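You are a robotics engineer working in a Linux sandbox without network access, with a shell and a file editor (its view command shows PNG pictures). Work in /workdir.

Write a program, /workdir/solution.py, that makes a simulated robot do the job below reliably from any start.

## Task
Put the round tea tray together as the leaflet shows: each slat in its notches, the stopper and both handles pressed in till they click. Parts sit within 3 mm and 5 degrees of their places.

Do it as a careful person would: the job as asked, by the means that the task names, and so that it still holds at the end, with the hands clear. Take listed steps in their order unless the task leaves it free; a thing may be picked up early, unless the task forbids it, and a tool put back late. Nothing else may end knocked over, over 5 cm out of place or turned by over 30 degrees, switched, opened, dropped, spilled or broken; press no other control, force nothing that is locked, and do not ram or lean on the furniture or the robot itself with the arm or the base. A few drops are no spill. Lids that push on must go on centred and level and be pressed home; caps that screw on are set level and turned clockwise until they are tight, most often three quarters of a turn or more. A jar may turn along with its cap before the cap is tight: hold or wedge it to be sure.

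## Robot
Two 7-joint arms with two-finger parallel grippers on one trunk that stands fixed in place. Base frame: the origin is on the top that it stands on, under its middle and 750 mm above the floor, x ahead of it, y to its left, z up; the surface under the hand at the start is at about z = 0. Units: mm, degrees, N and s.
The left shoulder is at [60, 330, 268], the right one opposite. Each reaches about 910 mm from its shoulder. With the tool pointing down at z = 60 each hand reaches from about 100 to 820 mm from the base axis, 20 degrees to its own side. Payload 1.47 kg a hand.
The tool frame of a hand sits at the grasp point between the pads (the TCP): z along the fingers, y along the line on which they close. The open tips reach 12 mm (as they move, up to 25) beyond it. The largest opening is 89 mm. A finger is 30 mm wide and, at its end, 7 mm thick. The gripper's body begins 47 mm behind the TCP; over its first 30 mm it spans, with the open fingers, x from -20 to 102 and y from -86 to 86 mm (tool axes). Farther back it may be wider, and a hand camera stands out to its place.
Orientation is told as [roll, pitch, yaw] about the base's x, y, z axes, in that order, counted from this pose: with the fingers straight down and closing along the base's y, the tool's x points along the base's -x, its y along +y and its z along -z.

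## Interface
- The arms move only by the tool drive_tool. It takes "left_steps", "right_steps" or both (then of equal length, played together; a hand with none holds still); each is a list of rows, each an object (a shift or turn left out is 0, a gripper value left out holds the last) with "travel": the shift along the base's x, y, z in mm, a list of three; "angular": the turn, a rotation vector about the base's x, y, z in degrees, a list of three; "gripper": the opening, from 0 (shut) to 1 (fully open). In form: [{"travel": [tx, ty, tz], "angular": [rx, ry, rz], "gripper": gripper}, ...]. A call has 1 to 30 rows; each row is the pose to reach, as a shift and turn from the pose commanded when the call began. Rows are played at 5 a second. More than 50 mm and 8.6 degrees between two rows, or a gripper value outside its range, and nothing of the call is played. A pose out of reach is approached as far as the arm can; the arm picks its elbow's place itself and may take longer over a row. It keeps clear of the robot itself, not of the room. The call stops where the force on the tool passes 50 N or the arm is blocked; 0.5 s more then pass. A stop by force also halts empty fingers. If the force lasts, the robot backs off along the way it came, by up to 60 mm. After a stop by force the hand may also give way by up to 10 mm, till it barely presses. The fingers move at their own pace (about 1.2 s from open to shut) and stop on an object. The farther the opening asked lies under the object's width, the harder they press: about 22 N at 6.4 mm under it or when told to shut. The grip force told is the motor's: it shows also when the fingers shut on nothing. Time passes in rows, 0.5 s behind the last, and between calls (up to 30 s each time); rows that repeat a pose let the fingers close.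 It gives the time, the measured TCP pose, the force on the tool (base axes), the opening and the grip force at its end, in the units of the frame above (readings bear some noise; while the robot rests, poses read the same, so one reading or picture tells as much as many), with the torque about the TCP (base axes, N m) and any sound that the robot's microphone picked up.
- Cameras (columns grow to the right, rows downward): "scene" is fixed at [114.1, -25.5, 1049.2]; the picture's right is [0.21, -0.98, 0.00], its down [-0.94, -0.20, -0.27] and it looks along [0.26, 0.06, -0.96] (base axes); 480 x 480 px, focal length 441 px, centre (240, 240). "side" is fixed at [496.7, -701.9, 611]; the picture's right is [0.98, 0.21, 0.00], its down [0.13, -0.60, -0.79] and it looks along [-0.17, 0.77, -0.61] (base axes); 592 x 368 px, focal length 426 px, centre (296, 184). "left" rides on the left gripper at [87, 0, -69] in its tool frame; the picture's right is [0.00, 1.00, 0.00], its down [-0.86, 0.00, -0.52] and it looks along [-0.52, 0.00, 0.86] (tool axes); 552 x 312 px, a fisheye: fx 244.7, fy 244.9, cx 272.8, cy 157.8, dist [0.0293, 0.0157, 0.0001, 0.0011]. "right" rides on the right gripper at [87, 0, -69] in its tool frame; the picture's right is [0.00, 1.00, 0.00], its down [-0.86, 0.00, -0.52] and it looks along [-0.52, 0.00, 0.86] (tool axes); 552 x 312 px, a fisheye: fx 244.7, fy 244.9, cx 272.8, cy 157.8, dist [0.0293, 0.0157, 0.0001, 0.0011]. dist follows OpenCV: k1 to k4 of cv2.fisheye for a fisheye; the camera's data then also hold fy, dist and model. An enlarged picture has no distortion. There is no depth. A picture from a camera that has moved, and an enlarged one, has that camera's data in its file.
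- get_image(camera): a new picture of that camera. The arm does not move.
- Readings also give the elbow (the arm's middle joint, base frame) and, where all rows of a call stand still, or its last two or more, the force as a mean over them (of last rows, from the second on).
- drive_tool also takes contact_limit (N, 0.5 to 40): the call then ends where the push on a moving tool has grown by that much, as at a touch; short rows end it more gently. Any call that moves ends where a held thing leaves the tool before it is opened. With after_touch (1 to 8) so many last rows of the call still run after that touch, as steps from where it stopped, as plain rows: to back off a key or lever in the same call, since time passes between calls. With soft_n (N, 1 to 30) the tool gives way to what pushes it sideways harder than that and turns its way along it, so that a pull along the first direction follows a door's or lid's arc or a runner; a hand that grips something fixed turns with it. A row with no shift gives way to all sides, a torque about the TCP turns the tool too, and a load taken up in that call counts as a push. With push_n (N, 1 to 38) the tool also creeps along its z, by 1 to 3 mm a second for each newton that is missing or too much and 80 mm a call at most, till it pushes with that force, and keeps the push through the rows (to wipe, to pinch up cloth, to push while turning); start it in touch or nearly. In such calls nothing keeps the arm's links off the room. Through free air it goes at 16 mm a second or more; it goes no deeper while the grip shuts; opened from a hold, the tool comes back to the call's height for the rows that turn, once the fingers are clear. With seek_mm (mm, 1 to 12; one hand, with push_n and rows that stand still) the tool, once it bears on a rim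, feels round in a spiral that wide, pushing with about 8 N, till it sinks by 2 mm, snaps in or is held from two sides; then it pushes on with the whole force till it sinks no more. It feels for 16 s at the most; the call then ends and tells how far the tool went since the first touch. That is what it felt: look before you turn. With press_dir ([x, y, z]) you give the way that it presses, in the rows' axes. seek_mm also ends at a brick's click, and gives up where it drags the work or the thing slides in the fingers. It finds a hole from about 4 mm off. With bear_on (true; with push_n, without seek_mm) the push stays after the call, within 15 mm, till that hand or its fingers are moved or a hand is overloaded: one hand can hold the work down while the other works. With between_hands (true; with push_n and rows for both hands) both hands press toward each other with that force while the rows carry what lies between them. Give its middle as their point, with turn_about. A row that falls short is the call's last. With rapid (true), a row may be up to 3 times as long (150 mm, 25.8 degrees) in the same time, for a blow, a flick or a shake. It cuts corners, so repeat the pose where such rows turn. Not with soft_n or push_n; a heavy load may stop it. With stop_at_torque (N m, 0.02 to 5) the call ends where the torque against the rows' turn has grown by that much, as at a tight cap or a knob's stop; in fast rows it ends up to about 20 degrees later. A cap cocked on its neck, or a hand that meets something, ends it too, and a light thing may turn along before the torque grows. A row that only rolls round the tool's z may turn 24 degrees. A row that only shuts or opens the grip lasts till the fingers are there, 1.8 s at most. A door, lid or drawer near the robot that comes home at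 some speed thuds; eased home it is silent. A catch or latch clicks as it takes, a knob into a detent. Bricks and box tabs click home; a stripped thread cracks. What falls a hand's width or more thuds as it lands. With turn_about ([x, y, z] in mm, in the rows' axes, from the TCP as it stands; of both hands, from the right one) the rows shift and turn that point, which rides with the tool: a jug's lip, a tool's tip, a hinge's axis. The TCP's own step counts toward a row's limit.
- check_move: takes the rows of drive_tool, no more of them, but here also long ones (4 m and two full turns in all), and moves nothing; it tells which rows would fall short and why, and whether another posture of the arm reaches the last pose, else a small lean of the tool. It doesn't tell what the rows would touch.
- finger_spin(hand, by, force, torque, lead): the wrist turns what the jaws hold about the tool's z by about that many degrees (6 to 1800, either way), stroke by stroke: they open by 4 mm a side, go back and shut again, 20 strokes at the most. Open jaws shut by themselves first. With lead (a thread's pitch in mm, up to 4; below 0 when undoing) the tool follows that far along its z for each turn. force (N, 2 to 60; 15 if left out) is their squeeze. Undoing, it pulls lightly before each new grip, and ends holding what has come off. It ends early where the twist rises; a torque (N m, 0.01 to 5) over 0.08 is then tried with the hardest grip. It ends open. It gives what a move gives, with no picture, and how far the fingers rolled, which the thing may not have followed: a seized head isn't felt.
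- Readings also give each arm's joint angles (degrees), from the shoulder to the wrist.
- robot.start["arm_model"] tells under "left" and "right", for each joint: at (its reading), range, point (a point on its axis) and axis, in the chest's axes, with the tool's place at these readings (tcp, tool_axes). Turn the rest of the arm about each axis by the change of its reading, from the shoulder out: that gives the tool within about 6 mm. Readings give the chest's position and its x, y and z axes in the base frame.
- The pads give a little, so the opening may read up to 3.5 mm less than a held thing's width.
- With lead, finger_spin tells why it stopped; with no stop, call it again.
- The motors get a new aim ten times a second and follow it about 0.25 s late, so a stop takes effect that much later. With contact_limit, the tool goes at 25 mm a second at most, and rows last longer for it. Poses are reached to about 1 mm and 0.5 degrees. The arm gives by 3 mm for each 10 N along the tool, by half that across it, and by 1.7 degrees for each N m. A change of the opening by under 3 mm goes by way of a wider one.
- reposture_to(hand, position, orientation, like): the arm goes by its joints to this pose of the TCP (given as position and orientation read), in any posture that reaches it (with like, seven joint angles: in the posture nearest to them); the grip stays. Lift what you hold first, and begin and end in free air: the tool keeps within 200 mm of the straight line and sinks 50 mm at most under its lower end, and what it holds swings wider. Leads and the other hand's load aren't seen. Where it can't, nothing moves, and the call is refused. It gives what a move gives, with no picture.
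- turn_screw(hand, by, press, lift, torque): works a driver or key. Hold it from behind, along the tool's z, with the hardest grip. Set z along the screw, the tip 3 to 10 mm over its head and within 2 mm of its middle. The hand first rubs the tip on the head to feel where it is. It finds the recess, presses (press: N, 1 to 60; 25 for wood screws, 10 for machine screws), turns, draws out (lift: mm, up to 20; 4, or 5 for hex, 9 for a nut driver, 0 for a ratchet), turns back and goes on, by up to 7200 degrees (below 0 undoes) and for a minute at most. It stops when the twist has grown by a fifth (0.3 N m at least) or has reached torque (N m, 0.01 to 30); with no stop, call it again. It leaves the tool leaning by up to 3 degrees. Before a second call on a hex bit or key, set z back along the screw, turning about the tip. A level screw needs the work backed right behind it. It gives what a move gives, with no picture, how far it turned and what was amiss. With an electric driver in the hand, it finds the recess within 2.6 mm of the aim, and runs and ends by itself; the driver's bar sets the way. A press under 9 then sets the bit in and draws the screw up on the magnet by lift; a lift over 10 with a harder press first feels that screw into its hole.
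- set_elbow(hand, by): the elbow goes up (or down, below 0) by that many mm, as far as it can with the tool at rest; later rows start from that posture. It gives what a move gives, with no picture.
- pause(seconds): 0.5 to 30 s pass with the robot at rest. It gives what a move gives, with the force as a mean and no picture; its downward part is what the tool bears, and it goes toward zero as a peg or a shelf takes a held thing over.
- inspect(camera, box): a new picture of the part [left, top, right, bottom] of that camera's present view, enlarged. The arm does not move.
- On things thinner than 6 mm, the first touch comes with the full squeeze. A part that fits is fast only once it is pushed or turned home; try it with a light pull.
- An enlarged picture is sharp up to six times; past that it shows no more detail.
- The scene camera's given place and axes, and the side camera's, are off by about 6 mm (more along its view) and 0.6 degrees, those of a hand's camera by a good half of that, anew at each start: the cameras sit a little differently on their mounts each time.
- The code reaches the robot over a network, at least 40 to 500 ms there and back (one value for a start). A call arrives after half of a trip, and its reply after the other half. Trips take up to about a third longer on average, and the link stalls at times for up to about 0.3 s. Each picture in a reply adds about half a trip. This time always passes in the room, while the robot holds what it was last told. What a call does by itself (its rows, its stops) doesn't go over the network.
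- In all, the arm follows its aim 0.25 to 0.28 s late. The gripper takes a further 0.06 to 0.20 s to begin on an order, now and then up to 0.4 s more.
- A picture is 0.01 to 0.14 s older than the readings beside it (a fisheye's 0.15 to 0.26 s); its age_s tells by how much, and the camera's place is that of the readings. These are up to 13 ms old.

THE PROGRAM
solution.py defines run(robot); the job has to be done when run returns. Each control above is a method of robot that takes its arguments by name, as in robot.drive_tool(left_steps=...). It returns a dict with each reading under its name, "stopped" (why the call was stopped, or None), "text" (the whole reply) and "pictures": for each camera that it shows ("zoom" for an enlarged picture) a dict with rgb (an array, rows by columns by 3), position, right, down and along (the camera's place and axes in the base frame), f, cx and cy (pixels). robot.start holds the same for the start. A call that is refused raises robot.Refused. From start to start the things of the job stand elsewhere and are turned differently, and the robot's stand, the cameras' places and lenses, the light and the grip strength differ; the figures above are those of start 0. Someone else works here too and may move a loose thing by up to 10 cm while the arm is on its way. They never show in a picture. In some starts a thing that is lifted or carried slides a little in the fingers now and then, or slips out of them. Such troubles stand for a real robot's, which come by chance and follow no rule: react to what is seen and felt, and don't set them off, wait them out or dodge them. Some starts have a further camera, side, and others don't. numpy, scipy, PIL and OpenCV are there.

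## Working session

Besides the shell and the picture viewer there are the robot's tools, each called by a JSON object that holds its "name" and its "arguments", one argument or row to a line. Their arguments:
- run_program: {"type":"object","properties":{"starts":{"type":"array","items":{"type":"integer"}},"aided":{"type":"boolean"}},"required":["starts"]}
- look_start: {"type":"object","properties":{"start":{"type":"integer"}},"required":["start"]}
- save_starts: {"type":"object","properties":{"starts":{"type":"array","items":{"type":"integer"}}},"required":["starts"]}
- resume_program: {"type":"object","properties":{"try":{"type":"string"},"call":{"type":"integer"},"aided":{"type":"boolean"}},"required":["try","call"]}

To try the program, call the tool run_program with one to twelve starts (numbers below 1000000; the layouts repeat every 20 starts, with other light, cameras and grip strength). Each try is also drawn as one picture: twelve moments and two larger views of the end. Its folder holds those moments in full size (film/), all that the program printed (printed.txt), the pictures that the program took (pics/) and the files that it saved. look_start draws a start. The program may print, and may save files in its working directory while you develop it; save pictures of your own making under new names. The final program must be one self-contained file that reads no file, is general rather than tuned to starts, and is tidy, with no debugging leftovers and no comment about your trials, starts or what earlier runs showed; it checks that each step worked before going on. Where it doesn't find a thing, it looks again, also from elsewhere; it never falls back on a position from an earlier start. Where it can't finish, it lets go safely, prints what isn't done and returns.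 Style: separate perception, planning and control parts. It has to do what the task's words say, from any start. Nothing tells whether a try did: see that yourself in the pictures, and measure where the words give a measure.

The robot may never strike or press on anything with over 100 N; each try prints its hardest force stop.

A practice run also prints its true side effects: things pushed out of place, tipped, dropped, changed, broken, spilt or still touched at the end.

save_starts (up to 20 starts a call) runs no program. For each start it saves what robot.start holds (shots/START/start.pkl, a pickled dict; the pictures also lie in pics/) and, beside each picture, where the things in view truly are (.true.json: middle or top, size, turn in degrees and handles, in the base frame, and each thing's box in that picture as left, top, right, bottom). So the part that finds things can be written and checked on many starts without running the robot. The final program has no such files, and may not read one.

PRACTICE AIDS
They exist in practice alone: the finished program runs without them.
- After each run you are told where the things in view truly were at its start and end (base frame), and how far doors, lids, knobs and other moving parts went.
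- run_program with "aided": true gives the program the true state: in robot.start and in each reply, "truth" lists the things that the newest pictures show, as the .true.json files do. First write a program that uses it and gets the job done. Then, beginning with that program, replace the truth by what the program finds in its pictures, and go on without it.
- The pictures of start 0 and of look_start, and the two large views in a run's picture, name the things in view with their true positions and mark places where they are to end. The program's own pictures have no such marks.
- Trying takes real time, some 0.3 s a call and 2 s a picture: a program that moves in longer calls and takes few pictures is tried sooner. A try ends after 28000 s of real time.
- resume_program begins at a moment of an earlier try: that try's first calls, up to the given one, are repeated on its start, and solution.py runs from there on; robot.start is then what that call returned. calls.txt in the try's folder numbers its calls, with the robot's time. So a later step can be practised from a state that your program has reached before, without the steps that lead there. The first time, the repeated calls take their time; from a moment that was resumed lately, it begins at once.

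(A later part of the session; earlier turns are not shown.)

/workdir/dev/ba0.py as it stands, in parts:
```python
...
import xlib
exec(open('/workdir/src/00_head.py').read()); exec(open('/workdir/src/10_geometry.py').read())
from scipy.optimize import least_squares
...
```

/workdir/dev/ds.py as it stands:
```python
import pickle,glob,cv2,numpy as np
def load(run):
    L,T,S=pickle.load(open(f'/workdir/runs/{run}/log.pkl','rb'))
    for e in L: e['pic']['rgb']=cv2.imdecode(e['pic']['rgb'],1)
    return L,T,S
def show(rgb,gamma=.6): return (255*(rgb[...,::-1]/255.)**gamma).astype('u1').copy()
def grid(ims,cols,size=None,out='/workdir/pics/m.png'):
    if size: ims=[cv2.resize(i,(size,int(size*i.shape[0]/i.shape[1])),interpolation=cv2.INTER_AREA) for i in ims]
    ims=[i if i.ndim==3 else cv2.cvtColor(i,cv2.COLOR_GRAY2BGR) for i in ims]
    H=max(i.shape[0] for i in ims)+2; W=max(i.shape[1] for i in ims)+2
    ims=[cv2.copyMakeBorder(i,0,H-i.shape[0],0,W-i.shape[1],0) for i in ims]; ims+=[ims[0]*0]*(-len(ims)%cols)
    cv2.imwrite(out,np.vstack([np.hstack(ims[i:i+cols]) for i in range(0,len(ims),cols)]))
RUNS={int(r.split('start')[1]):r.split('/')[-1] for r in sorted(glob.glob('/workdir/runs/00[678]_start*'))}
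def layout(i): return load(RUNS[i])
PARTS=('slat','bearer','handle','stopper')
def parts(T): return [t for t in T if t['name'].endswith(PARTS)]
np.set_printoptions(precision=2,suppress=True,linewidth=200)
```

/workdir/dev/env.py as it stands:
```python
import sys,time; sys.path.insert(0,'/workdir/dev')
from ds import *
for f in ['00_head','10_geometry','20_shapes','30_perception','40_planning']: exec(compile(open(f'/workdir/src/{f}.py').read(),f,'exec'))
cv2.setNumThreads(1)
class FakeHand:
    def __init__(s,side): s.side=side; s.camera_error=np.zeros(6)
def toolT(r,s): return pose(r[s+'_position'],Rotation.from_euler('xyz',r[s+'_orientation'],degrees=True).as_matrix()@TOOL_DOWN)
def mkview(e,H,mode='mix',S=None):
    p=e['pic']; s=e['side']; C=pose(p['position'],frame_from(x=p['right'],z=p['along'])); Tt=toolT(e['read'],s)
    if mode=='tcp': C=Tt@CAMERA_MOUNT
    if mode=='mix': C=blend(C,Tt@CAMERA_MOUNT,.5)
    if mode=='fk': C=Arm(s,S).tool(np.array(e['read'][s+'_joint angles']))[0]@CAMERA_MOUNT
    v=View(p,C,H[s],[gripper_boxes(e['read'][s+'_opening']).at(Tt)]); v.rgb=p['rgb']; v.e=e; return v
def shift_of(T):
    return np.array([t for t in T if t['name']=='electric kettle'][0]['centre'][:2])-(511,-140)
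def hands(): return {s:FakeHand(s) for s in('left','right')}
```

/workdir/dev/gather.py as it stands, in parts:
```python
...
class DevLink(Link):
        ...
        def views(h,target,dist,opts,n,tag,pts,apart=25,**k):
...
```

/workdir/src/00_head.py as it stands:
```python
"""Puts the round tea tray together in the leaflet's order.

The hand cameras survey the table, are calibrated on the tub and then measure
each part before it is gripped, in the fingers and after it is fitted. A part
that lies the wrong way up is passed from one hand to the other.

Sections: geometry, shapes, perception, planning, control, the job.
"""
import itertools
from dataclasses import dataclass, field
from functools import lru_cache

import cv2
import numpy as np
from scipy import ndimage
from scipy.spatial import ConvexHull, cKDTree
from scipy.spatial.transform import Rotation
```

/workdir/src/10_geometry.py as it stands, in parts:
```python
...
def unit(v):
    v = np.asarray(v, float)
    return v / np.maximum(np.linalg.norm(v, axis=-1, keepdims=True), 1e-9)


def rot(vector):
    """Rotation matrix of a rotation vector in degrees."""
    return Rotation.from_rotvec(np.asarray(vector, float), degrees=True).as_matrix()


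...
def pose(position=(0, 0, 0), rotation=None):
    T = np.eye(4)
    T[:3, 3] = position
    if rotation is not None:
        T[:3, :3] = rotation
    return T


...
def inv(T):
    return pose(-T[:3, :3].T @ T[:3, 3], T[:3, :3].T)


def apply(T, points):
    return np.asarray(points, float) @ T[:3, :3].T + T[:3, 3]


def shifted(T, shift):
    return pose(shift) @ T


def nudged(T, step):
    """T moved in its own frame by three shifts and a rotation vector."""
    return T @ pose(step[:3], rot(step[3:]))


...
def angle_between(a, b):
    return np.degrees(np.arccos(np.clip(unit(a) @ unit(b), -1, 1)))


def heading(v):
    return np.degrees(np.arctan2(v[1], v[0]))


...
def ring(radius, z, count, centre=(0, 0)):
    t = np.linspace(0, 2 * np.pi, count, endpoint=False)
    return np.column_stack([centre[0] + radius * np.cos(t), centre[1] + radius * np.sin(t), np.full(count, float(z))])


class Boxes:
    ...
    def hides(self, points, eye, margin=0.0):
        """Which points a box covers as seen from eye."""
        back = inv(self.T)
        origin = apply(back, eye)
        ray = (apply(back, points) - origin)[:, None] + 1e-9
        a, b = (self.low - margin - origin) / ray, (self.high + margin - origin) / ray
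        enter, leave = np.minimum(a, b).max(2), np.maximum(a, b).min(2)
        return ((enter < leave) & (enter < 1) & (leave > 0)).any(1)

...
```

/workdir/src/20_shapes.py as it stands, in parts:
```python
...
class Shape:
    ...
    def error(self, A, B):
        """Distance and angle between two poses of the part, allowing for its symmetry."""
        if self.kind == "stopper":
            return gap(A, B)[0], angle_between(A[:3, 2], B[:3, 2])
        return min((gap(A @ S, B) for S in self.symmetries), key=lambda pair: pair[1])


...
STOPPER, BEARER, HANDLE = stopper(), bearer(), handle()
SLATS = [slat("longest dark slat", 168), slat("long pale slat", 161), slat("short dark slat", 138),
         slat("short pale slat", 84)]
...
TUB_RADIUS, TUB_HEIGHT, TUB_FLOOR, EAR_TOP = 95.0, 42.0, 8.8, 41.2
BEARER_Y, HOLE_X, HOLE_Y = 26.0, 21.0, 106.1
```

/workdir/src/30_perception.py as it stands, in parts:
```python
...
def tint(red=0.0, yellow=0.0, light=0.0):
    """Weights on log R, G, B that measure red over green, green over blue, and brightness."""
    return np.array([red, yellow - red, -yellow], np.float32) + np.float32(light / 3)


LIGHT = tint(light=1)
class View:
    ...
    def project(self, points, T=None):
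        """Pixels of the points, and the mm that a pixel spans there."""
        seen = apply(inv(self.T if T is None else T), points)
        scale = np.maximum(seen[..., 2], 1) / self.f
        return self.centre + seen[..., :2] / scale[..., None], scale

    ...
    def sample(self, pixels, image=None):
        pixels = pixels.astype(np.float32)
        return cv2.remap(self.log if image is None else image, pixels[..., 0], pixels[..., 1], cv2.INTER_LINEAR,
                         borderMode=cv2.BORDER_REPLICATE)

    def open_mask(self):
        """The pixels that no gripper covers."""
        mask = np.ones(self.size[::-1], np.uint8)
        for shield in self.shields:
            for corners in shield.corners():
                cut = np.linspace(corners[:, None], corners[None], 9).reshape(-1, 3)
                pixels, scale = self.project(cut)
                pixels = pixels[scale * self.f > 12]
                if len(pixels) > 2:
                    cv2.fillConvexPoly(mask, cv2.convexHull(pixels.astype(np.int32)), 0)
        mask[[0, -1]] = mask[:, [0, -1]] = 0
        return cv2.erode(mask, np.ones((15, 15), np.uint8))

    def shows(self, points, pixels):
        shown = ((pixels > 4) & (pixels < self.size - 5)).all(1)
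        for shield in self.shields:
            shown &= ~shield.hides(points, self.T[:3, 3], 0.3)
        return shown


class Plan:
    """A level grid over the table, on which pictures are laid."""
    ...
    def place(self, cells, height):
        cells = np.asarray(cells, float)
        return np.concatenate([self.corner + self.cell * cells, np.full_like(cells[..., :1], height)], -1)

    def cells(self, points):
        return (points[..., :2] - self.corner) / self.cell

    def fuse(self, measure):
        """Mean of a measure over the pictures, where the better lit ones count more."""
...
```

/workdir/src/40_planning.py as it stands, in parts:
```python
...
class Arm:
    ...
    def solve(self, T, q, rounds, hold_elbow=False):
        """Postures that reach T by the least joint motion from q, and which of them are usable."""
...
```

View /workdir/pics/m.png

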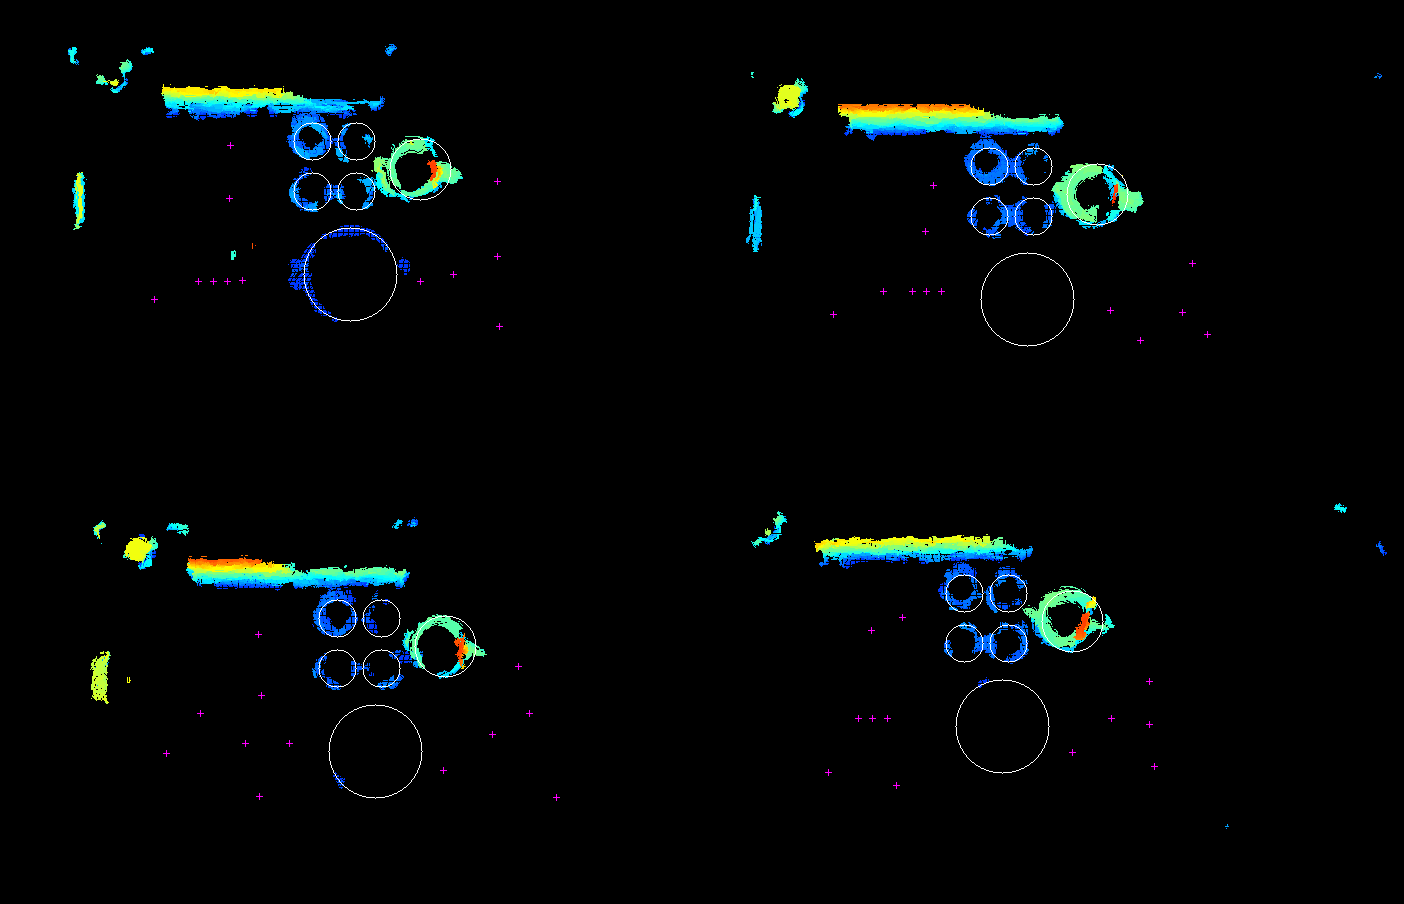

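```bash
cd /workdir; cat >> src/30_perception.py <<'E'


@dataclass
class Fit:
    T: np.ndarray
    support: float      # share of the model's edges that the pictures bear out
    length: float       # mm of edge seen in a picture, on average
    shape: Shape = None

    @property
    def merit(self):
        return (self.support - 0.3) * self.length


def find_steps(view, pixels, normals, weights, reach):
    """Offset in pixels and strength of the best edge along each normal.

    With LIGHT any step in brightness counts, else a fall of the tint outward."""
    stride = max(reach / 10, 0.7)
    count, width = int(np.ceil(reach / stride)), 2 if weights is LIGHT else 3
    offsets = stride * np.arange(-count - width - 1, count + width + 2)
    lines = pixels[:, None] + offsets[:, None] * normals[:, None]
    aside = 1.5 * normals[:, None, ::-1] * (1, -1)
    profile = sum(view.sample(lines + k * aside) for k in (-1, 0, 1)) @ weights / 3
    kernel = np.r_[np.ones(width), 0, -np.ones(width)] / width
    steps = ndimage.correlate1d(profile, kernel)[:, width:-width]
    if weights is LIGHT:
        steps = np.abs(steps)
    near = 1 - 0.4 * (np.arange(-count, count + 1) / count) ** 2
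    peaks = (steps[:, 1:-1] >= steps[:, :-2]) & (steps[:, 1:-1] >= steps[:, 2:])
    best, rows = (steps[:, 1:-1] * peaks * near).argmax(1), np.arange(len(steps))
    before, peak, after = (steps[rows, best + k] for k in range(3))
    between = np.clip((before - after) / np.minimum(2 * (before - 2 * peak + after), -1e-6), -0.5, 0.5)
    return stride * (best - count + between), np.maximum(peak, 0) * peaks[rows, best]


def fit_edges(edges, T, views, weights, reaches, freedom, axes=None, calibrate=False):
    """Moves a model from pose T until its edges lie on those in the pictures.

    edges(T, view, camera) gives the edge points, their pixels, outward normals and spacing.
    reaches are the search distances of the rounds, and freedom is how far the model may shift
    and turn along axes. With calibrate, the mounts of the hand cameras are corrected as well."""
    axes = np.eye(3) if axes is None else axes
    mount = (4, 4, 4, 0.5, 0.5, 0.5)
    spread = np.r_[freedom, 0.3, np.full(3 * len(views), 0.3), mount if calibrate else []]
    state, fit = np.zeros(len(spread)), Fit(T, 0.0, 0.0)
    contrast = 0.08 if weights is LIGHT else 0.14
    for reach in reaches:
        blocks = []
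        for index, view in enumerate(views):
            jitter = slice(7 + 3 * index, 10 + 3 * index)
            camera = shifted(view.T, state[jitter])
            points, pixels, normals, spacing = edges(T, view, camera)
            if len(points) < 8:
                continue
            scale = view.project(points, camera)[1]
            offsets, strength = find_steps(view, pixels, normals, weights, max(reach / scale.mean(), 2.5))
            slope = -((pixels - view.centre) * normals).sum(1) / view.f
            across = np.column_stack([normals, slope]) @ camera[:3, :3].T
            J = np.zeros((len(points), len(state)))
            J[:, :6] = np.hstack([across @ axes, np.radians(np.cross(points - T[:3, 3], across)) @ axes])
            J[:, 6], J[:, jitter] = scale * (weights is not LIGHT), -across
            if calibrate:
                lever = np.radians(np.cross(points - camera[:3, 3], across))
                J[:, -6:] = -np.hstack([across @ camera[:3, :3], lever @ camera[:3, :3]])
            blocks.append((J, offsets * scale - J[:, 6] * state[6], np.minimum(strength / contrast, 1),
                           np.maximum(0.8 * scale, 0.3), np.full(len(points), spacing)))
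        if not blocks:
            return Fit(T, 0.0, 0.0)
        J, miss, trust, blur, spacing = map(np.concatenate, zip(*blocks))
        step = np.zeros(len(state))
        for loose in (0.5, 0.3, 0.15):
            width = np.maximum(loose * reach, blur)
            weight = trust ** 2 / (width ** 2 + (miss - J @ step) ** 2) ** 2 * width ** 2 / 3
            step = np.linalg.solve((J.T * weight) @ J + np.diag(spread ** -2), J.T @ (weight * miss) - state / spread ** 2)
        state += step
        T = pose(T[:3, 3] + axes @ step[:3], rot(axes @ step[3:6]) @ T[:3, :3])
        if calibrate:
            views[0].hand.camera_error = views[0].hand.camera_error + step[-6:]
        borne = trust * np.exp(-0.5 * ((miss - J @ step) / blur) ** 2)
        fit = Fit(T, np.average(borne, weights=spacing), spacing.sum() / len(views))
    fit.state = state
    return fit


def tub_lines():
    """The tub's sharp edges as points with their directions."""
    lines = [(ring(radius, z, count, centre), np.cross(Z, ring(1, 0, count))) for radius, z, count, centre in
             [(88.05, 41.6, 70, (0, 0)), (86.4, TUB_FLOOR, 70, (0, 0)), (5.0, TUB_FLOOR, 16, (0, 0))]
             + [(3.4, EAR_TOP, 14, (a * HOLE_X, b * HOLE_Y)) for a in (1, -1) for b in (1, -1)]]
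    for s in (1, -1):
        for a, b, count in (((-30, 115.1), (30, 115.1), 24), ((31.9, 96), (31.9, 113), 12), ((-31.9, 96), (-31.9, 113), 12)):
            a, b = np.r_[s * np.array(a), EAR_TOP], np.r_[s * np.array(b), EAR_TOP]
            lines.append((np.linspace(a, b, count), np.tile(unit(b - a), (count, 1))))
    return tuple(map(np.vstack, zip(*lines)))


def tub_edges(T, view, camera, covers=()):
    points, along = tub_lines()
    eye = apply(inv(T), camera[:3, 3])
    at_rim = points + (eye - points) * ((TUB_HEIGHT - points[:, 2]) / (eye[2] - points[:, 2]))[:, None]
    sunk, rim = points[:, 2] < EAR_TOP, points[:, 2] > EAR_TOP
    shown = ~(sunk & (np.hypot(at_rim[:, 0], at_rim[:, 1]) > 85.5))
    shown &= ~(rim & (((eye - points) * unit(points * (1, 1, 0))).sum(1) < 0) & (eye[:2] @ eye[:2] < 0))
    points, along = apply(T, points), along @ T[:3, :3].T
    pixels = view.project(points, camera)[0]
    shown &= view.shows(points, pixels)
    for cover in covers:
        shown &= ~cover.hides(points, camera[:3, 3], 1.5)
    normals = unit(view.project(points + 0.1 * along, camera)[0] - pixels)[:, ::-1] * (1, -1)
    return points[shown], pixels[shown], normals[shown], 3.0


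def measure_tub(T, views, reaches, covers=(), calibrate=False):
    return fit_edges(partial(tub_edges, covers=covers), T, views, LIGHT, reaches, (20, 20, 0.2, 0.03, 0.03, 10),
                     calibrate=calibrate)


def spot_tub(views):
    """The tub's rough pose, from its green colour, or None."""
    def green(log, seen):
        lit = seen & (log @ LIGHT > np.median((log @ LIGHT)[seen]) - 0.3)
        red, yellow = (v - np.median(v[lit]) for v in (log @ tint(red=1), log @ tint(yellow=1)))
        return (red < -0.06) & (yellow > -0.13)

    plan = Plan(views, TUB_HEIGHT - 4)
    mask = plan.fuse(green)
    x, y = np.indices((121, 121)) * plan.cell - 60 * plan.cell
    radius = np.hypot(x, y)
    disc, around = radius < TUB_RADIUS, (radius > TUB_RADIUS) & (radius < 118)
    match = cv2.filter2D(mask, -1, np.float32(disc / disc.sum() - around / around.sum()), borderType=cv2.BORDER_CONSTANT)
    if match.max() < 0.3:
        return None
    centre = plan.place(np.unravel_index(match.argmax(), match.shape), 0)
    ear = np.array([(x, s * y, 0) for x in range(-30, 31, 4) for y in (100, 104, 108, 112) for s in (1, -1)])
    options = [pose(centre, rot(angle * Z)) for angle in range(-90, 90)]
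    return max(options, key=lambda T: ndimage.map_coordinates(mask, plan.cells(apply(T, ear)).T, order=1).sum())
E
sed -i 's/from functools import lru_cache/from functools import lru_cache, partial/' src/00_head.py
sed -i 's/^def tub_lines/@lru_cache(maxsize=1)\ndef tub_lines/' src/30_perception.py
cat > dev/t_tub.py <<'E'
from env import *
res={}
for i in range(20):
    L,T,S=layout(i); H=hands(); V=[mkview(e,H) for e in L if e['tag']=='survey' and e['k']==0]; d=shift_of(T); t=time.time()
    T0=spot_tub(V); out=[f'{i:2d}',(T0[:2,3]-d-(302,0)).round(0),round(heading(T0[:,0]))]
    for mode in sys.argv[1:]:
      for s in('right','left'):
        H[s].camera_error=np.zeros(6)
        W=[mkview(e,H,mode,S) for e in L if e['tag']=='tub' and e['side']==s]
        f=measure_tub(T0,W,(9,7,5,4,3,2,1.5,1.2,1,1),calibrate=True)
        j=f.state[7:7+3*len(W)]
        res.setdefault(mode,[]).append((*(f.T[:2,3]-d-(302,0)),f.T[2,3],heading(f.T[:,0]),j.std(),f.support))
        if mode==sys.argv[1]: out+=['|',np.array(res[mode][-1]),H[s].camera_error.round(1)]
    print(*out)
for m,r in res.items(): r=np.array(r); print(m,np.median(r,0),r.std(0),np.median(np.abs(r[::2]-r[1::2]),0))
E
cd dev; time python t_tub.py mix cam tcp fk
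```

```text
Traceback (most recent call last):
  File "/workdir/dev/t_tub.py", line 11, in <module>
    j=f.state[7:7+3*len(W)]
      ^^^^^^^
AttributeError: 'Fit' object has no attribute 'state'. Did you mean: 'shape'?

real	0m1.781s
user	0m2.190s
sys	0m0.217s
```

```bash
cd /workdir/dev; python - <<'E'
from env import *
L,T,S=layout(0); H=hands(); V=[mkview(e,H) for e in L if e['tag']=='survey' and e['k']==0]
T0=spot_tub(V); print(T0)
W=[mkview(e,H) for e in L if e['tag']=='tub' and e['side']=='right']
print([len(tub_edges(T0,v,v.T)[0]) for v in W])
for r in ((9,),(9,7),(9,7,5)):
    f=measure_tub(T0,W,r,calibrate=True); print(f.T,H['right'].camera_error)
E
```

```text
[[  1.   0.   0. 302.]
 [  0.   1.   0.   0.]
 [  0.   0.   1.   0.]
 [  0.   0.   0.   1.]]
[0, 0, 0, 0, 0]
[[  1.   0.   0. 302.]
 [  0.   1.   0.   0.]
 [  0.   0.   1.   0.]
 [  0.   0.   0.   1.]] [0. 0. 0. 0. 0. 0.]
[[  1.   0.   0. 302.]
 [  0.   1.   0.   0.]
 [  0.   0.   1.   0.]
 [  0.   0.   0.   1.]] [0. 0. 0. 0. 0. 0.]
[[  1.   0.   0. 302.]
 [  0.   1.   0.   0.]
 [  0.   0.   1.   0.]
 [  0.   0.   0.   1.]] [0. 0. 0. 0. 0. 0.]
```

```bash
cd /workdir; python - <<'E'
p='src/10_geometry.py'; s=open(p).read()
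s=s.replace("return ((enter < leave) & (enter < 1) & (leave > 0)).any(1)","return ((enter < leave) & (enter < 1) & (enter > 0)).any(1)")
open(p,'w').write(s)
p='src/30_perception.py'; s=open(p).read()
s=s.replace("pixels = pixels[scale * self.f > 12]","pixels = pixels[scale * self.f > 20]")
s=s.replace("""    shown &= ~(rim & (((eye - points) * unit(points * (1, 1, 0))).sum(1) < 0) & (eye[:2] @ eye[:2] < 0))
""","""    shown &= ~(rim & (((eye - points) * unit(points * (1, 1, 0))).sum(1) < 17) & False)
""")
s=s.replace("    shown &= ~(rim & (((eye - points) * unit(points * (1, 1, 0))).sum(1) < 17) & False)\n","    shown &= ~(rim & (((eye - points) * unit(points * (1, 1, 0))).sum(1) > -17))\n")
open(p,'w').write(s)
E
cd dev; time python t_tub.py mix cam tcp fk
```

```text
 0 [0. 0.] 0 | [ 0.2   0.21 -0.02  0.22  0.06  0.78] [ 0.8  1.6 -2.2  0.2 -0.1 -0.3] | [-0.   -0.13  0.12 -0.2   0.1   0.83] [ 2.  -0.6  8.   0.3 -0.4  0.2]
 1 [ 0. -2.] 0 | [ 0.11 -0.11 -0.01  0.28  0.12  0.79] [-0.1  0.8 -0.6 -0.1 -0.1 -0. ] | [ 0.08  0.15  0.15 -0.12  0.14  0.79] [-0.1 -0.9 -4.8  0.1 -0.4  0.1]
 2 [0. 0.] 0 | [-0.05 -0.39 -0.07  0.04  0.36  0.82] [-0.7  1.6  0.1  0.2  0.   0.1] | [ 0.15 -0.4   0.15  0.17  0.32  0.69] [ 1.4  1.5  7.7  0.1  0.2 -0.1]
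 3 [-2.  0.] -1 | [0.17 0.16 0.01 0.28 0.06 0.8 ] [-2.4 -0.5  3.5  0.3  0.1 -0. ] | [ 0.06 -0.09  0.17 -0.14  0.16  0.77] [ 0.6 -0.7 -0.4  0.3  0.   0.4]
 4 [0. 0.] 0 | [-0.39  0.25  0.    0.21  0.08  0.77] [-2.3  0.9  0.7  0.  -0.1 -0. ] | [-0.27 -0.11  0.13 -0.11  0.16  0.78] [-0.1  0.1 -2.2 -0.1  0.   0. ]
 5 [0. 0.] -1 | [-0.05 -0.4   0.01  0.16  0.11  0.82] [-4.6 -1.7 -0.   0.2 -0.2  0. ] | [-0.07  0.06  0.1  -0.2   0.16  0.72] [ 2.2  1.4 -1.4  0.1 -0.1  0.2]
 6 [-8. -2.] 0 | [-0.08 -0.25  0.04  0.26  0.12  0.78] [ 1.  -1.1  7.5  0.   0.1 -0.1] | [-5.19 -0.02  0.02 -0.27  0.11  0.29] [ 0.7  2.4 -0.1  0.8  0.1  0. ]
 7 [2. 0.] 0 | [-0.1   0.01  0.   -0.3   0.14  0.73] [ 2.   3.2 -4.6  0.2  0.2  0.1] | [0.03 0.08 0.09 0.   0.16 0.83] [ 0.5  0.4  0.8 -0.1  0.   0.2]
 8 [2. 6.] 0 | [-0.2  -0.11 -0.02  0.01  0.17  0.77] [ 0.4  3.8 -0.8 -0.1  0.2  0.1] | [-0.01  0.33 -0.03 -0.22  0.1   0.58] [ 4.1 -1.7 -2.3 -0.1 -0.2  0.3]
 9 [-4. -2.] -2 | [-0.18  0.25  0.01  0.07  0.08  0.73] [ 0.9 -2.4  1.1  0.6  0.1 -0. ] | [-0.05 -0.03  0.16 -0.08  0.17  0.7 ] [ 0.5  0.  -4.  -0.2  0.1 -0.2]
10 [ 2. -2.] 0 | [-0.12 -0.05 -0.02 -0.18  0.19  0.77] [-0.4  2.5  2.4  0.7 -0.1  0. ] | [ 0.01  0.37  0.12 -0.22  0.2   0.79] [ 0.2  3.2 -1.5  0.1 -0.1  0.1]
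11 [2. 0.] -1 | [ 0.11  0.41  0.03 -0.07  0.18  0.72] [0.7 0.7 0.3 0.4 0.2 0. ] | [-0.23  0.04  0.08 -0.06  0.08  0.79] [ 0.2 -0.2  6.6 -0.5  0.1  0.1]
12 [ 2. -2.] 1 | [-0.13 -0.14  0.01  0.08  0.18  0.72] [ 0.8  0.6 -1.7  0.2  0.2 -0.1] | [-0.19  0.26  0.1  -0.1   0.19  0.7 ] [ 1.3 -1.6 -4.3  0.1  0.3  0.5]
13 [ 0. -2.] 0 | [ 0.09 -0.29 -0.04 -0.08  0.12  0.77] [-2.  -0.2 -5.6  0.3 -0.  -0.2] | [ 0.18 -0.21  0.14 -0.17  0.15  0.73] [-0.8 -0.6  2.3  0.2 -0.1  0.2]
14 [-2. -4.] 0 | [ 0.16 -0.13  0.01 -0.48  0.17  0.79] [ 1.3  2.1 -4.6  0.   0.1  0.1] | [-0.29  0.23  0.13 -0.07  0.17  0.79] [-1.2  0.7  3.1  0.2 -0.3  0.1]
15 [-6. -4.] -3 | [-2.69 -2.75  0.01 -1.34  0.07  0.33] [-0.1  1.4  6.9  1.1  0.1  0.1] | [-4.91 -0.68 -0.08 -2.06  0.15  0.35] [ 2.2  2.3 -1.1  0.2 -0.3 -0.1]
16 [2. 2.] 1 | [-0.14 -0.35 -0.02 -0.32  0.15  0.73] [ 3.5  1.9 -6.9  0.1 -0.  -0.2] | [-0.11 -0.25  0.01 -0.01  0.16  0.76] [ 0.5  1.7  0.9 -0.  -0.   0. ]
17 [0. 0.] 0 | [-0.02 -0.48  0.    0.2   0.06  0.74] [ 2.6  2.4 -0.6  0.4 -0.1 -0.1] | [ 0.2  -0.08  0.08  0.14  0.14  0.76] [ 2.8  1.3  9.   0.2 -0.   0.2]
18 [ 0. -4.] 1 | [-0.36 -0.38 -0.    0.33  0.08  0.76] [-3.5  2.5 -1.8  0.2 -0.1 -0.1] | [ 0.06 -0.34  0.16  0.04  0.19  0.83] [ 0.3  0.3 10.6 -0.1  0.3 -0.3]
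19 [-2. -2.] 0 | [-0.33  0.12 -0.03  0.3   0.2   0.77] [-2.2 -0.  -1.1  0.8  0.5  0. ] | [-0.37  0.    0.04 -0.06  0.08  0.8 ] [-0.7 -0.9  1.9  0.2  0.   0.1]
mix [-0.06 -0.09  0.01 -0.06  0.15  0.77] [1.16 0.49 0.07 0.42 0.06 0.12] [0.13 0.31 0.11 0.31 0.04 0.04]
cam [-0.07  0.03  0.03 -0.05  0.17  0.76] [1.2  0.65 0.07 0.43 0.06 0.12] [0.24 0.4  0.12 0.19 0.06 0.04]
tcp [-0.08 -0.13  0.02 -0.05  0.16  0.77] [1.19 0.61 0.07 0.45 0.07 0.13] [0.18 0.2  0.12 0.32 0.05 0.03]
fk [-0.09 -0.22  0.02 -0.06  0.23  0.76] [1.25 0.77 0.08 0.48 0.07 0.13] [0.23 0.19 0.1  0.34 0.06 0.04]
real	0m51.510s
user	1m26.416s
sys	0m0.613s
```

```bash
cd /workdir; python - <<'E'
p='src/30_perception.py'; s=open(p).read()
s=s.replace("""    shape: Shape = None

""","""    shape: Shape = None
    mount: np.ndarray = None

""")
s=s.replace("""With calibrate, the mounts of the hand cameras are corrected as well.\"\"\"""","""With calibrate, the error of the camera's mount is fitted as well.\"\"\"""")
s=s.replace("""            camera = shifted(view.T, state[jitter])
""","""            camera = shifted(nudged(view.T, state[-6:]) if calibrate else view.T, state[jitter])
""")
s=s.replace("""        if calibrate:
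            views[0].hand.camera_error = views[0].hand.camera_error + step[-6:]
""","")
s=s.replace("""spacing.sum() / len(views))
    fit.state = state
""","""spacing.sum() / len(views), mount=state[-6:])
""")
a=s.index("def measure_tub"); b=s.index("def spot_tub")
s=s[:a]+'''def measure_tub(T, views, covers=(), rough=False, calibrate=False):
    """The tub's pose near T; a rough guess is tried from several starts."""
    edges, fits = partial(tub_edges, covers=covers), []
    reaches = (7, 5, 4, 3, 2, 1.5, 1.2, 1, 1) if rough else (2.5, 2, 1.5, 1, 1)
    for offset in [np.zeros(3), *(ring(6, 0, 6) if rough else [])]:
        fits.append(fit_edges(edges, shifted(T, offset), views, LIGHT, reaches, (20, 20, 0.2, 0.03, 0.03, 10),
                              calibrate=calibrate))
        if fits[-1].support > 0.65:
            break
    return max(fits, key=lambda fit: fit.support)


'''+s[b:]
s+='''

PALE, DARK, BRASS, RED = tint(0.3, 0.8, 0.18), tint(1, -0.2, 0.06), tint(0, 0.7, 0.12), tint(0.6, -0.2, 0)


def tint_of(shape):
    return {"stopper": RED, "handle": BRASS}.get(shape.kind, DARK if "dark" in shape.name else PALE)


def silhouette(T, view, camera, shape, covers=()):
    """Points along the outline of a part, as a camera sees it."""
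    corners = apply(T, shape.corners)
    flat, scale = view.project(corners, camera)
    flat = np.clip(flat, -3000, 3000).astype(np.float32)
    firsts = np.cumsum([0] + [len(piece) for piece in shape.pieces])
    hulls = [a + cv2.convexHull(flat[a:b], returnPoints=False)[:, 0] for a, b in zip(firsts, firsts[1:])]
    a, b = np.concatenate(hulls), np.concatenate([np.roll(hull, -1) for hull in hulls])
    lengths = np.linalg.norm(flat[b] - flat[a], axis=1) * (scale[a] + scale[b]) / 2
    ends = np.cumsum(lengths)
    spacing = max(2 * scale.mean(), shape.size.max() / 120, 0.6)
    along = np.arange(spacing / 2, ends[-1], spacing)
    edge = np.searchsorted(ends, along)
    a, b = a[edge], b[edge]
    points = corners[b] + ((ends[edge] - along) / lengths[edge])[:, None] * (corners[a] - corners[b])
    pixels = view.project(points, camera)[0]
    normals = unit(flat[b] - flat[a])[:, ::-1] * (1, -1)
    shown = view.shows(points, pixels)
    if len(hulls) > 1:
        body = np.zeros(view.size[::-1], np.uint8)
        for hull in hulls:
            cv2.fillConvexPoly(body, np.rint(flat[hull] * 8).astype(np.int32), 255, shift=3)
        shown &= view.sample((pixels + 2.2 * normals)[None], body)[0] < 100
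    for cover in covers:
        shown[shown] = ~cover.hides(points[shown], camera[:3, 3], 0.3)
    return points[shown], pixels[shown], normals[shown], spacing


def fit_part(shape, T, views, reaches, freedom=None, axes=None, covers=()):
    """Fits a part's outline; by default it may shift freely and turn as far as its form lets that be seen."""
    if freedom is None:
        freedom, axes = (20, 20, 20, *{"slat": (1.5, 15, 15), "bearer": (8, 10, 10)}.get(shape.kind, (20, 20, 20))), T[:3, :3]
    fit = fit_edges(partial(silhouette, shape=shape, covers=covers), T, views, tint_of(shape), reaches, freedom, axes)
    fit.shape = shape
    return fit
'''
open(p,'w').write(s)
E
cat >> dev/env.py <<'E'
import os
def calibrated(i,cache=True):
    L,T,S=layout(i); H=hands(); fn=f'/workdir/dev/cal_{i}.pkl'
    if cache and os.path.exists(fn): e,tub=pickle.load(open(fn,'rb'))
    else:
        T0=spot_tub([mkview(e,H) for e in L if e['tag']=='survey' and e['k']==0]); e={}
        for s in H:
            f=measure_tub(T0,[mkview(e,H) for e in L if e['tag']=='tub' and e['side']==s],rough=True,calibrate=True); e[s]=f.mount; tub=f.T
            print(i,s,round(f.support,2),f.T[:2,3]-shift_of(T)-(302,0),end=' ')
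        print(); pickle.dump((e,tub),open(fn,'wb'))
    for s in H: H[s].camera_error=e[s]
    return L,T,S,H,tub
def shape_of(name):
    return {'red drain stopper':STOPPER,'notched bearer':BEARER,'brass handle':HANDLE}.get(name) or [s for s in SLATS if s.name==name][0]
def overlay(v,fits,size=None,crop=True):
    im=show(v.rgb); U=[]
    for f,c in zip(fits,[(0,0,255),(255,255,0),(0,255,0)]*9):
        px=silhouette(f.T,v,v.T,f.shape)[1]; U.append(px)
        for u in px: cv2.circle(im,tuple(int(round(x*8)) for x in u),5,c,-1,cv2.LINE_AA,3)
    return im
def describe(f):
    T=f.T; return f"{T[:3,3].round(1)} yaw {heading(T[:,0]):.1f} tilt {angle_between(T[:3,2],Z):.1f} s {f.support:.2f} l {f.length:.0f}"
E
cd dev; python - <<'E'
from env import *
for i in range(20): calibrated(i,False)
E
cat > t_fit.py <<'E'
from env import *
def hyps(sh,c,yaw):
    if sh.kind=='slat': return [pose(c,rot(yaw*Z)@rot(r*X)) for r in(0,90)]
    if sh.kind=='bearer': return [pose(c,rot(yaw*Z)@rot(r*X)) for r in(0,90,-90)]
    if sh.kind=='handle': return [pose(c,rot(a*Z)) for a in range(0,180,30)]+[pose(c,rot(a*Z)@rot(90*X)) for a in range(0,360,30)]
    return [pose(c),pose(c,rot(180*X))]+[pose(c,rot(a*Z)@rot(t*X)) for a in range(0,360,45) for t in(40,100)]
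rng=np.random.default_rng(0); ims=[]; R={}
for i in map(int,sys.argv[2:]):
    L,T,S,H,tub=calibrated(i)
    for t in parts(T):
        if not t['name'].endswith(tuple(sys.argv[1].split(','))): continue
        V=[mkview(e,H) for e in L if e['tag']=='part' and e['truth']['centre']==t['centre']][:2]
        if len(V)<2: continue
        sh=shape_of(t['name']); c=np.array(t['centre']); t0=time.time()
        F=sorted([fit_part(sh,h,V,(10,8,6,4,3,2,2) if sh.kind in('slat','bearer') else (6,5,4,3,2,2)) for h in hyps(sh,c+rng.normal(size=3)*1.5,t['yaw'])],key=lambda f:-f.support)
        f=F[0]; alt=[g for g in F if sh.error(g.T,f.T)[1]>20]; tilt=angle_between(f.T[:3,2],Z); tt=t['tilt']
        if sh.kind=='slat': tilt=min(tilt,180-tilt); tt=min(tt,180-tt)
        err=f.T[:3,3]-c; m=f.support-(alt[0].support if alt else 0)
        R.setdefault(sh.name,[]).append((*err,tilt-tt,f.support,m,time.time()-t0))
        if np.abs(err).max()>1.3 or abs(tilt-tt)>5 or m<.03 or f.support<.6:
            print(i,t['name'],c,t['tilt'],describe(f),'margin %.2f'%m); ims+=[overlay(v,[f]) for v in V]
for k,r in R.items(): r=np.array(r); print(k,len(r),'med',np.median(r,0),'sd',r[:,:4].std(0),'min',r[:,4:6].min(0))
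if ims: grid(ims[:12],4,400)
E
time python t_fit.py slat,bearer $(seq 0 19)
```

```text
0 left 0.83 [-0.   -0.13] 0 right 0.78 [0.2  0.21] 
1 left 0.79 [0.08 0.15] 1 right 0.79 [ 0.11 -0.11] 
2 left 0.69 [ 0.15 -0.4 ] 2 right 0.82 [-0.05 -0.39] 
3 left 0.77 [ 0.06 -0.09] 3 right 0.8 [0.17 0.16] 
4 left 0.78 [-0.27 -0.11] 4 right 0.77 [-0.39  0.25] 
5 left 0.72 [-0.07  0.06] 5 right 0.43 [-2.57 -2.72] 
6 left 0.4 [-2.74 -1.24] 6 right 0.78 [-0.08 -0.25] 
7 left 0.83 [0.03 0.08] 7 right 0.73 [-0.1   0.01] 
8 left 0.71 [-0.08  0.06] 8 right 0.77 [-0.2  -0.11] 
9 left 0.7 [-0.05 -0.03] 9 right 0.39 [-0.07  0.26] 
10 left 0.79 [0.01 0.37] 10 right 0.77 [-0.12 -0.05] 
11 left 0.79 [-0.23  0.04] 11 right 0.72 [0.11 0.41] 
12 left 0.69 [-0.09  0.19] 12 right 0.72 [-0.13 -0.14] 
13 left 0.73 [ 0.18 -0.21] 13 right 0.77 [ 0.09 -0.29] 
14 left 0.79 [-0.29  0.23] 14 right 0.79 [ 0.16 -0.13] 
15 left 0.77 [-0.61 -0.45] 15 right 0.27 [-0.39 -2.84] 
16 left 0.76 [-0.11 -0.25] 16 right 0.74 [-0.14 -0.35] 
17 left 0.76 [ 0.2  -0.08] 17 right 0.74 [-0.02 -0.48] 
18 left 0.83 [ 0.06 -0.34] 18 right 0.76 [-0.36 -0.38] 
19 left 0.8 [-0.37  0.  ] 19 right 0.77 [-0.33  0.12] 
1 long pale slat [439. 324.   7.] 0 [437.2 325.    6.8] yaw 1.1 tilt 90.6 s 0.65 l 331 margin 0.02
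2 short dark slat [315. 396.  17.] 0 [314.4 396.7  16.6] yaw 146.4 tilt 1.9 s 0.59 l 286 margin 0.03
2 notched bearer [ 309. -199.   20.] 0 [ 308.3 -198.2   16.6] yaw -6.1 tilt 0.2 s 0.72 l 362 margin 0.49
3 longest dark slat [484. 262.   7.] 0 [483.3 262.1   6.4] yaw 86.9 tilt 2.9 s 0.56 l 358 margin 0.14
3 long pale slat [226. 319.  13.] 16 [225.5 318.9  12. ] yaw 12.5 tilt 87.5 s 0.57 l 322 margin 0.01
4 longest dark slat [269. 240.  20.] 4 [268.4 240.7  18.2] yaw -0.9 tilt 4.8 s 0.67 l 346 margin 0.05
4 short dark slat [256. 378.  17.] 0 [256.1 378.8  16.5] yaw 28.3 tilt 1.8 s 0.57 l 290 margin 0.04
5 longest dark slat [267. 280.  20.] 0 [266.6 280.5  18.9] yaw -0.1 tilt 0.4 s 0.58 l 350 margin 0.02
5 long pale slat [267. 222.  20.] 0 [266.9 222.5  18.6] yaw -0.3 tilt 2.2 s 0.71 l 340 margin 0.05
5 long pale slat [267. 338.  20.] 0 [266.5 338.3  19.6] yaw -0.2 tilt 90.4 s 0.70 l 333 margin 0.02
5 short dark slat [221. 438.  17.] 0 [218.7 434.3   6.1] yaw -34.3 tilt 89.4 s 0.57 l 297 margin 0.03
5 short pale slat [480. 237.  12.] 14 [480.1 236.2  10.6] yaw 118.5 tilt 89.9 s 0.53 l 187 margin 0.05
5 notched bearer [ 230. -116.   20.] 0 [ 231.9 -118.6   20.1] yaw 10.0 tilt 0.5 s 0.69 l 363 margin 0.51
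5 notched bearer [ 170. -177.   20.] 0 [ 172.4 -179.3   19.9] yaw -171.0 tilt 0.7 s 0.67 l 369 margin 0.57
6 longest dark slat [338. 333.  20.] 0 [335.4 331.1  27.1] yaw 0.2 tilt 2.1 s 0.69 l 344 margin 0.02
6 long pale slat [288. 490.  17.] 0 [288.8 488.2  21.5] yaw -164.1 tilt 1.4 s 0.83 l 329 margin 0.07
6 long pale slat [338. 391.  20.] 0 [337.5 389.2  25.4] yaw 0.1 tilt 1.3 s 0.85 l 329 margin 0.08
6 short dark slat [248. 288.  17.] 4 [247.  286.3  19.8] yaw -8.9 tilt 5.8 s 0.67 l 246 margin 0.17
6 short dark slat [338. 362.  20.] 0 [338.3 359.8  27.1] yaw 0.1 tilt 0.7 s 0.68 l 285 margin 0.17
6 short pale slat [457. 357.  20.] 0 [454.6 355.7  22.2] yaw 75.0 tilt 3.4 s 0.92 l 189 margin 0.16
6 short pale slat [561. 323.  12.] 7 [563.  321.7   8.1] yaw 179.3 tilt 5.5 s 0.64 l 187 margin 0.10
7 short dark slat [210. 448.   7.] 90 [210.3 449.6   7.1] yaw -1.6 tilt 4.7 s 0.59 l 286 margin 0.07
7 short pale slat [494. 362.  19.] 14 [493.6 362.5  17.2] yaw -157.3 tilt 5.8 s 0.71 l 191 margin 0.18
9 long pale slat [315. 127.  20.] 0 [314.6 127.   20.3] yaw -0.9 tilt 0.3 s 0.75 l 331 margin 0.01
9 long pale slat [229. 290.  19.] 2 [228.7 289.9  18.9] yaw 140.7 tilt 1.0 s 0.58 l 299 margin 0.09
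9 notched bearer [ 287. -301.   20.] 0 [ 287.5 -300.9   22.3] yaw 94.7 tilt 1.8 s 0.80 l 377 margin 0.50
9 notched bearer [ 201. -345.   12.] 0 [ 200.6 -345.2   13.3] yaw -77.3 tilt 1.4 s 0.73 l 359 margin 0.44
11 short dark slat [422. 321.  13.] 23 [423.1 322.5  10.6] yaw 167.1 tilt 5.5 s 0.62 l 279 margin 0.06
11 short dark slat [323. 341.  17.] 1 [323.2 340.8  15.8] yaw -84.1 tilt 2.9 s 0.51 l 295 margin 0.06
12 longest dark slat [267. 280.  20.] 0 [265.9 281.1  18.9] yaw -0.3 tilt 0.7 s 0.58 l 348 margin 0.04
12 long pale slat [267. 338.  20.] 0 [266.2 338.1  20.2] yaw 0.0 tilt 90.7 s 0.70 l 333 margin 0.00
12 short dark slat [321. 399.  17.] 0 [321.  399.4  14.2] yaw -147.0 tilt 3.8 s 0.44 l 293 margin 0.09
12 notched bearer [ 247. -109.   20.] 0 [ 247.1 -109.6   19.5] yaw 1.5 tilt 1.2 s 0.58 l 365 margin 0.45
12 notched bearer [ 210. -175.   18.] 81 [ 209.5 -174.4   17.9] yaw 0.3 tilt 83.5 s 0.54 l 399 margin 0.19
13 short dark slat [248. 368.  17.] 0 [247.6 367.3  17.1] yaw 22.3 tilt 1.7 s 0.61 l 267 margin 0.00
14 longest dark slat [477. 283.   7.] 0 [476.6 282.6   7. ] yaw -91.4 tilt 1.4 s 0.58 l 355 margin 0.04
14 short dark slat [255. 398.  16.] 15 [254.2 397.9  14.7] yaw -29.4 tilt 90.1 s 0.47 l 299 margin 0.01
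15 longest dark slat [317. 180.  20.] 0 [316.5 180.5  18.2] yaw 0.1 tilt 0.6 s 0.73 l 354 margin 0.04
15 long pale slat [221. 290.  13.] 175 [222.8 290.3  13.2] yaw 123.6 tilt 90.0 s 0.48 l 294 margin 0.02
15 short dark slat [375. 301.  18.] 5 [374.3 300.3  16.4] yaw -106.8 tilt 2.5 s 0.56 l 296 margin 0.06
15 short pale slat [446. 268.  14.] 10 [446.5 267.1  12.5] yaw 115.0 tilt 10.2 s 0.74 l 177 margin 0.39
15 notched bearer [ 296. -203.   20.] 0 [ 295.3 -202.5   24.3] yaw -1.5 tilt 0.7 s 0.70 l 359 margin 0.54
15 notched bearer [ 295. -239.   20.] 0 [ 292.6 -239.6   28.6] yaw -1.3 tilt 0.2 s 0.60 l 359 margin 0.42
16 longest dark slat [442. 249.  15.] 90 [442.4 249.   13.1] yaw -10.3 tilt 91.1 s 0.71 l 349 margin 0.14
16 long pale slat [221. 227.  20.] 4 [220.9 227.1  18.3] yaw -10.9 tilt 4.0 s 0.68 l 334 margin 0.06
16 long pale slat [242. 403.  17.] 0 [241.8 402.5  15.1] yaw 109.7 tilt 0.4 s 0.70 l 341 margin 0.07
16 short dark slat [234. 271.  20.] 0 [233.9 270.9  18.6] yaw 171.5 tilt 1.6 s 0.79 l 290 margin 0.12
16 short dark slat [467. 207.  15.] 0 [466.1 207.8  12.4] yaw -176.5 tilt 2.0 s 0.51 l 293 margin 0.09
16 short pale slat [444. 320.  15.] 0 [443.9 319.2  13. ] yaw -42.0 tilt 1.1 s 0.77 l 183 margin 0.24
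16 notched bearer [ 278. -196.   20.] 0 [ 278.2 -196.1   19.9] yaw 5.9 tilt 0.3 s 0.59 l 364 margin 0.44
17 longest dark slat [317. 180.  20.] 0 [317.  180.6  18.7] yaw 0.3 tilt 0.1 s 0.73 l 356 margin 0.06
17 long pale slat [265.  65.   7.] 90 [264.8  67.1   5. ] yaw -5.7 tilt 89.1 s 0.45 l 347 margin 0.12
17 short dark slat [543. 243.   7.] 90 [543.2 243.3   5.5] yaw -102.4 tilt 1.6 s 0.78 l 300 margin 0.04
18 long pale slat [370. 286.  13.] 4 [369.7 285.1  12.4] yaw 80.3 tilt 4.3 s 0.53 l 337 margin 0.10
19 long pale slat [396. 300.  19.] 3 [395.8 300.   17.7] yaw 5.0 tilt 1.8 s 0.65 l 337 margin 0.07
longest dark slat 20 med [-0.36  0.25 -0.8   0.73  0.7   0.06  0.16] sd [0.62 0.62 1.85 0.96] min [0.56 0.02]
long pale slat 40 med [-0.17  0.12 -0.61  0.59  0.78  0.06  0.14] sd [ 0.52  0.64  1.35 28.04] min [0.45 0.  ]
short dark slat 40 med [-0.03  0.16 -1.06  0.89  0.69  0.07  0.15] sd [ 0.55  0.93  2.2  26.96] min [0.44 0.  ]
short pale slat 38 med [ 0.07 -0.07 -0.46  0.73  0.83  0.15  0.16] sd [ 0.66  0.48  0.91 12.31] min [0.53 0.05]
bearer 40 med [ 0.01  0.08 -0.11  0.49  0.7   0.48  0.3 ] sd [0.73 0.68 1.68 0.53] min [0.54 0.19]
real	0m53.123s
user	0m51.969s
sys	0m0.510s
```

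```bash
cd /workdir/dev; cat > t_one.py <<'E'
from env import *
ims=[]
for a in sys.argv[1:]:
    i,x,y=map(int,a.split(',')); L,T,S,H,tub=calibrated(i)
    t=min(parts(T),key=lambda t:np.hypot(t['centre'][0]-x,t['centre'][1]-y)); sh=shape_of(t['name'])
    V=[mkview(e,H) for e in L if e['tag']=='part' and e['truth']['centre']==t['centre']][:2]
    f=fit_part(sh,pose(t['centre'],rot(t['yaw']*Z)@rot((90 if 60<t['tilt']<120 else 0)*X)),V,(10,8,6,4,3,2,2)); print(t['centre'],describe(f))
    for v in V:
        w=v.log@tint_of(sh); ims+=[overlay(v,[f]),np.clip(110+(w-np.median(w))*300,0,255).astype('u1')]
grid(ims,4,470)
E
python t_one.py 16,467,207 17,265,65 12,321,399
```

```text
[467.0, 207.0, 15.0] [466.1 207.8  12.3] yaw -176.5 tilt 2.0 s 0.50 l 293
[265.0, 65.0, 7.0] [264.8  67.1   5. ] yaw -5.7 tilt 89.1 s 0.45 l 347
[321.0, 399.0, 17.0] [321.  399.4  14.2] yaw -147.0 tilt 3.8 s 0.44 l 293
```

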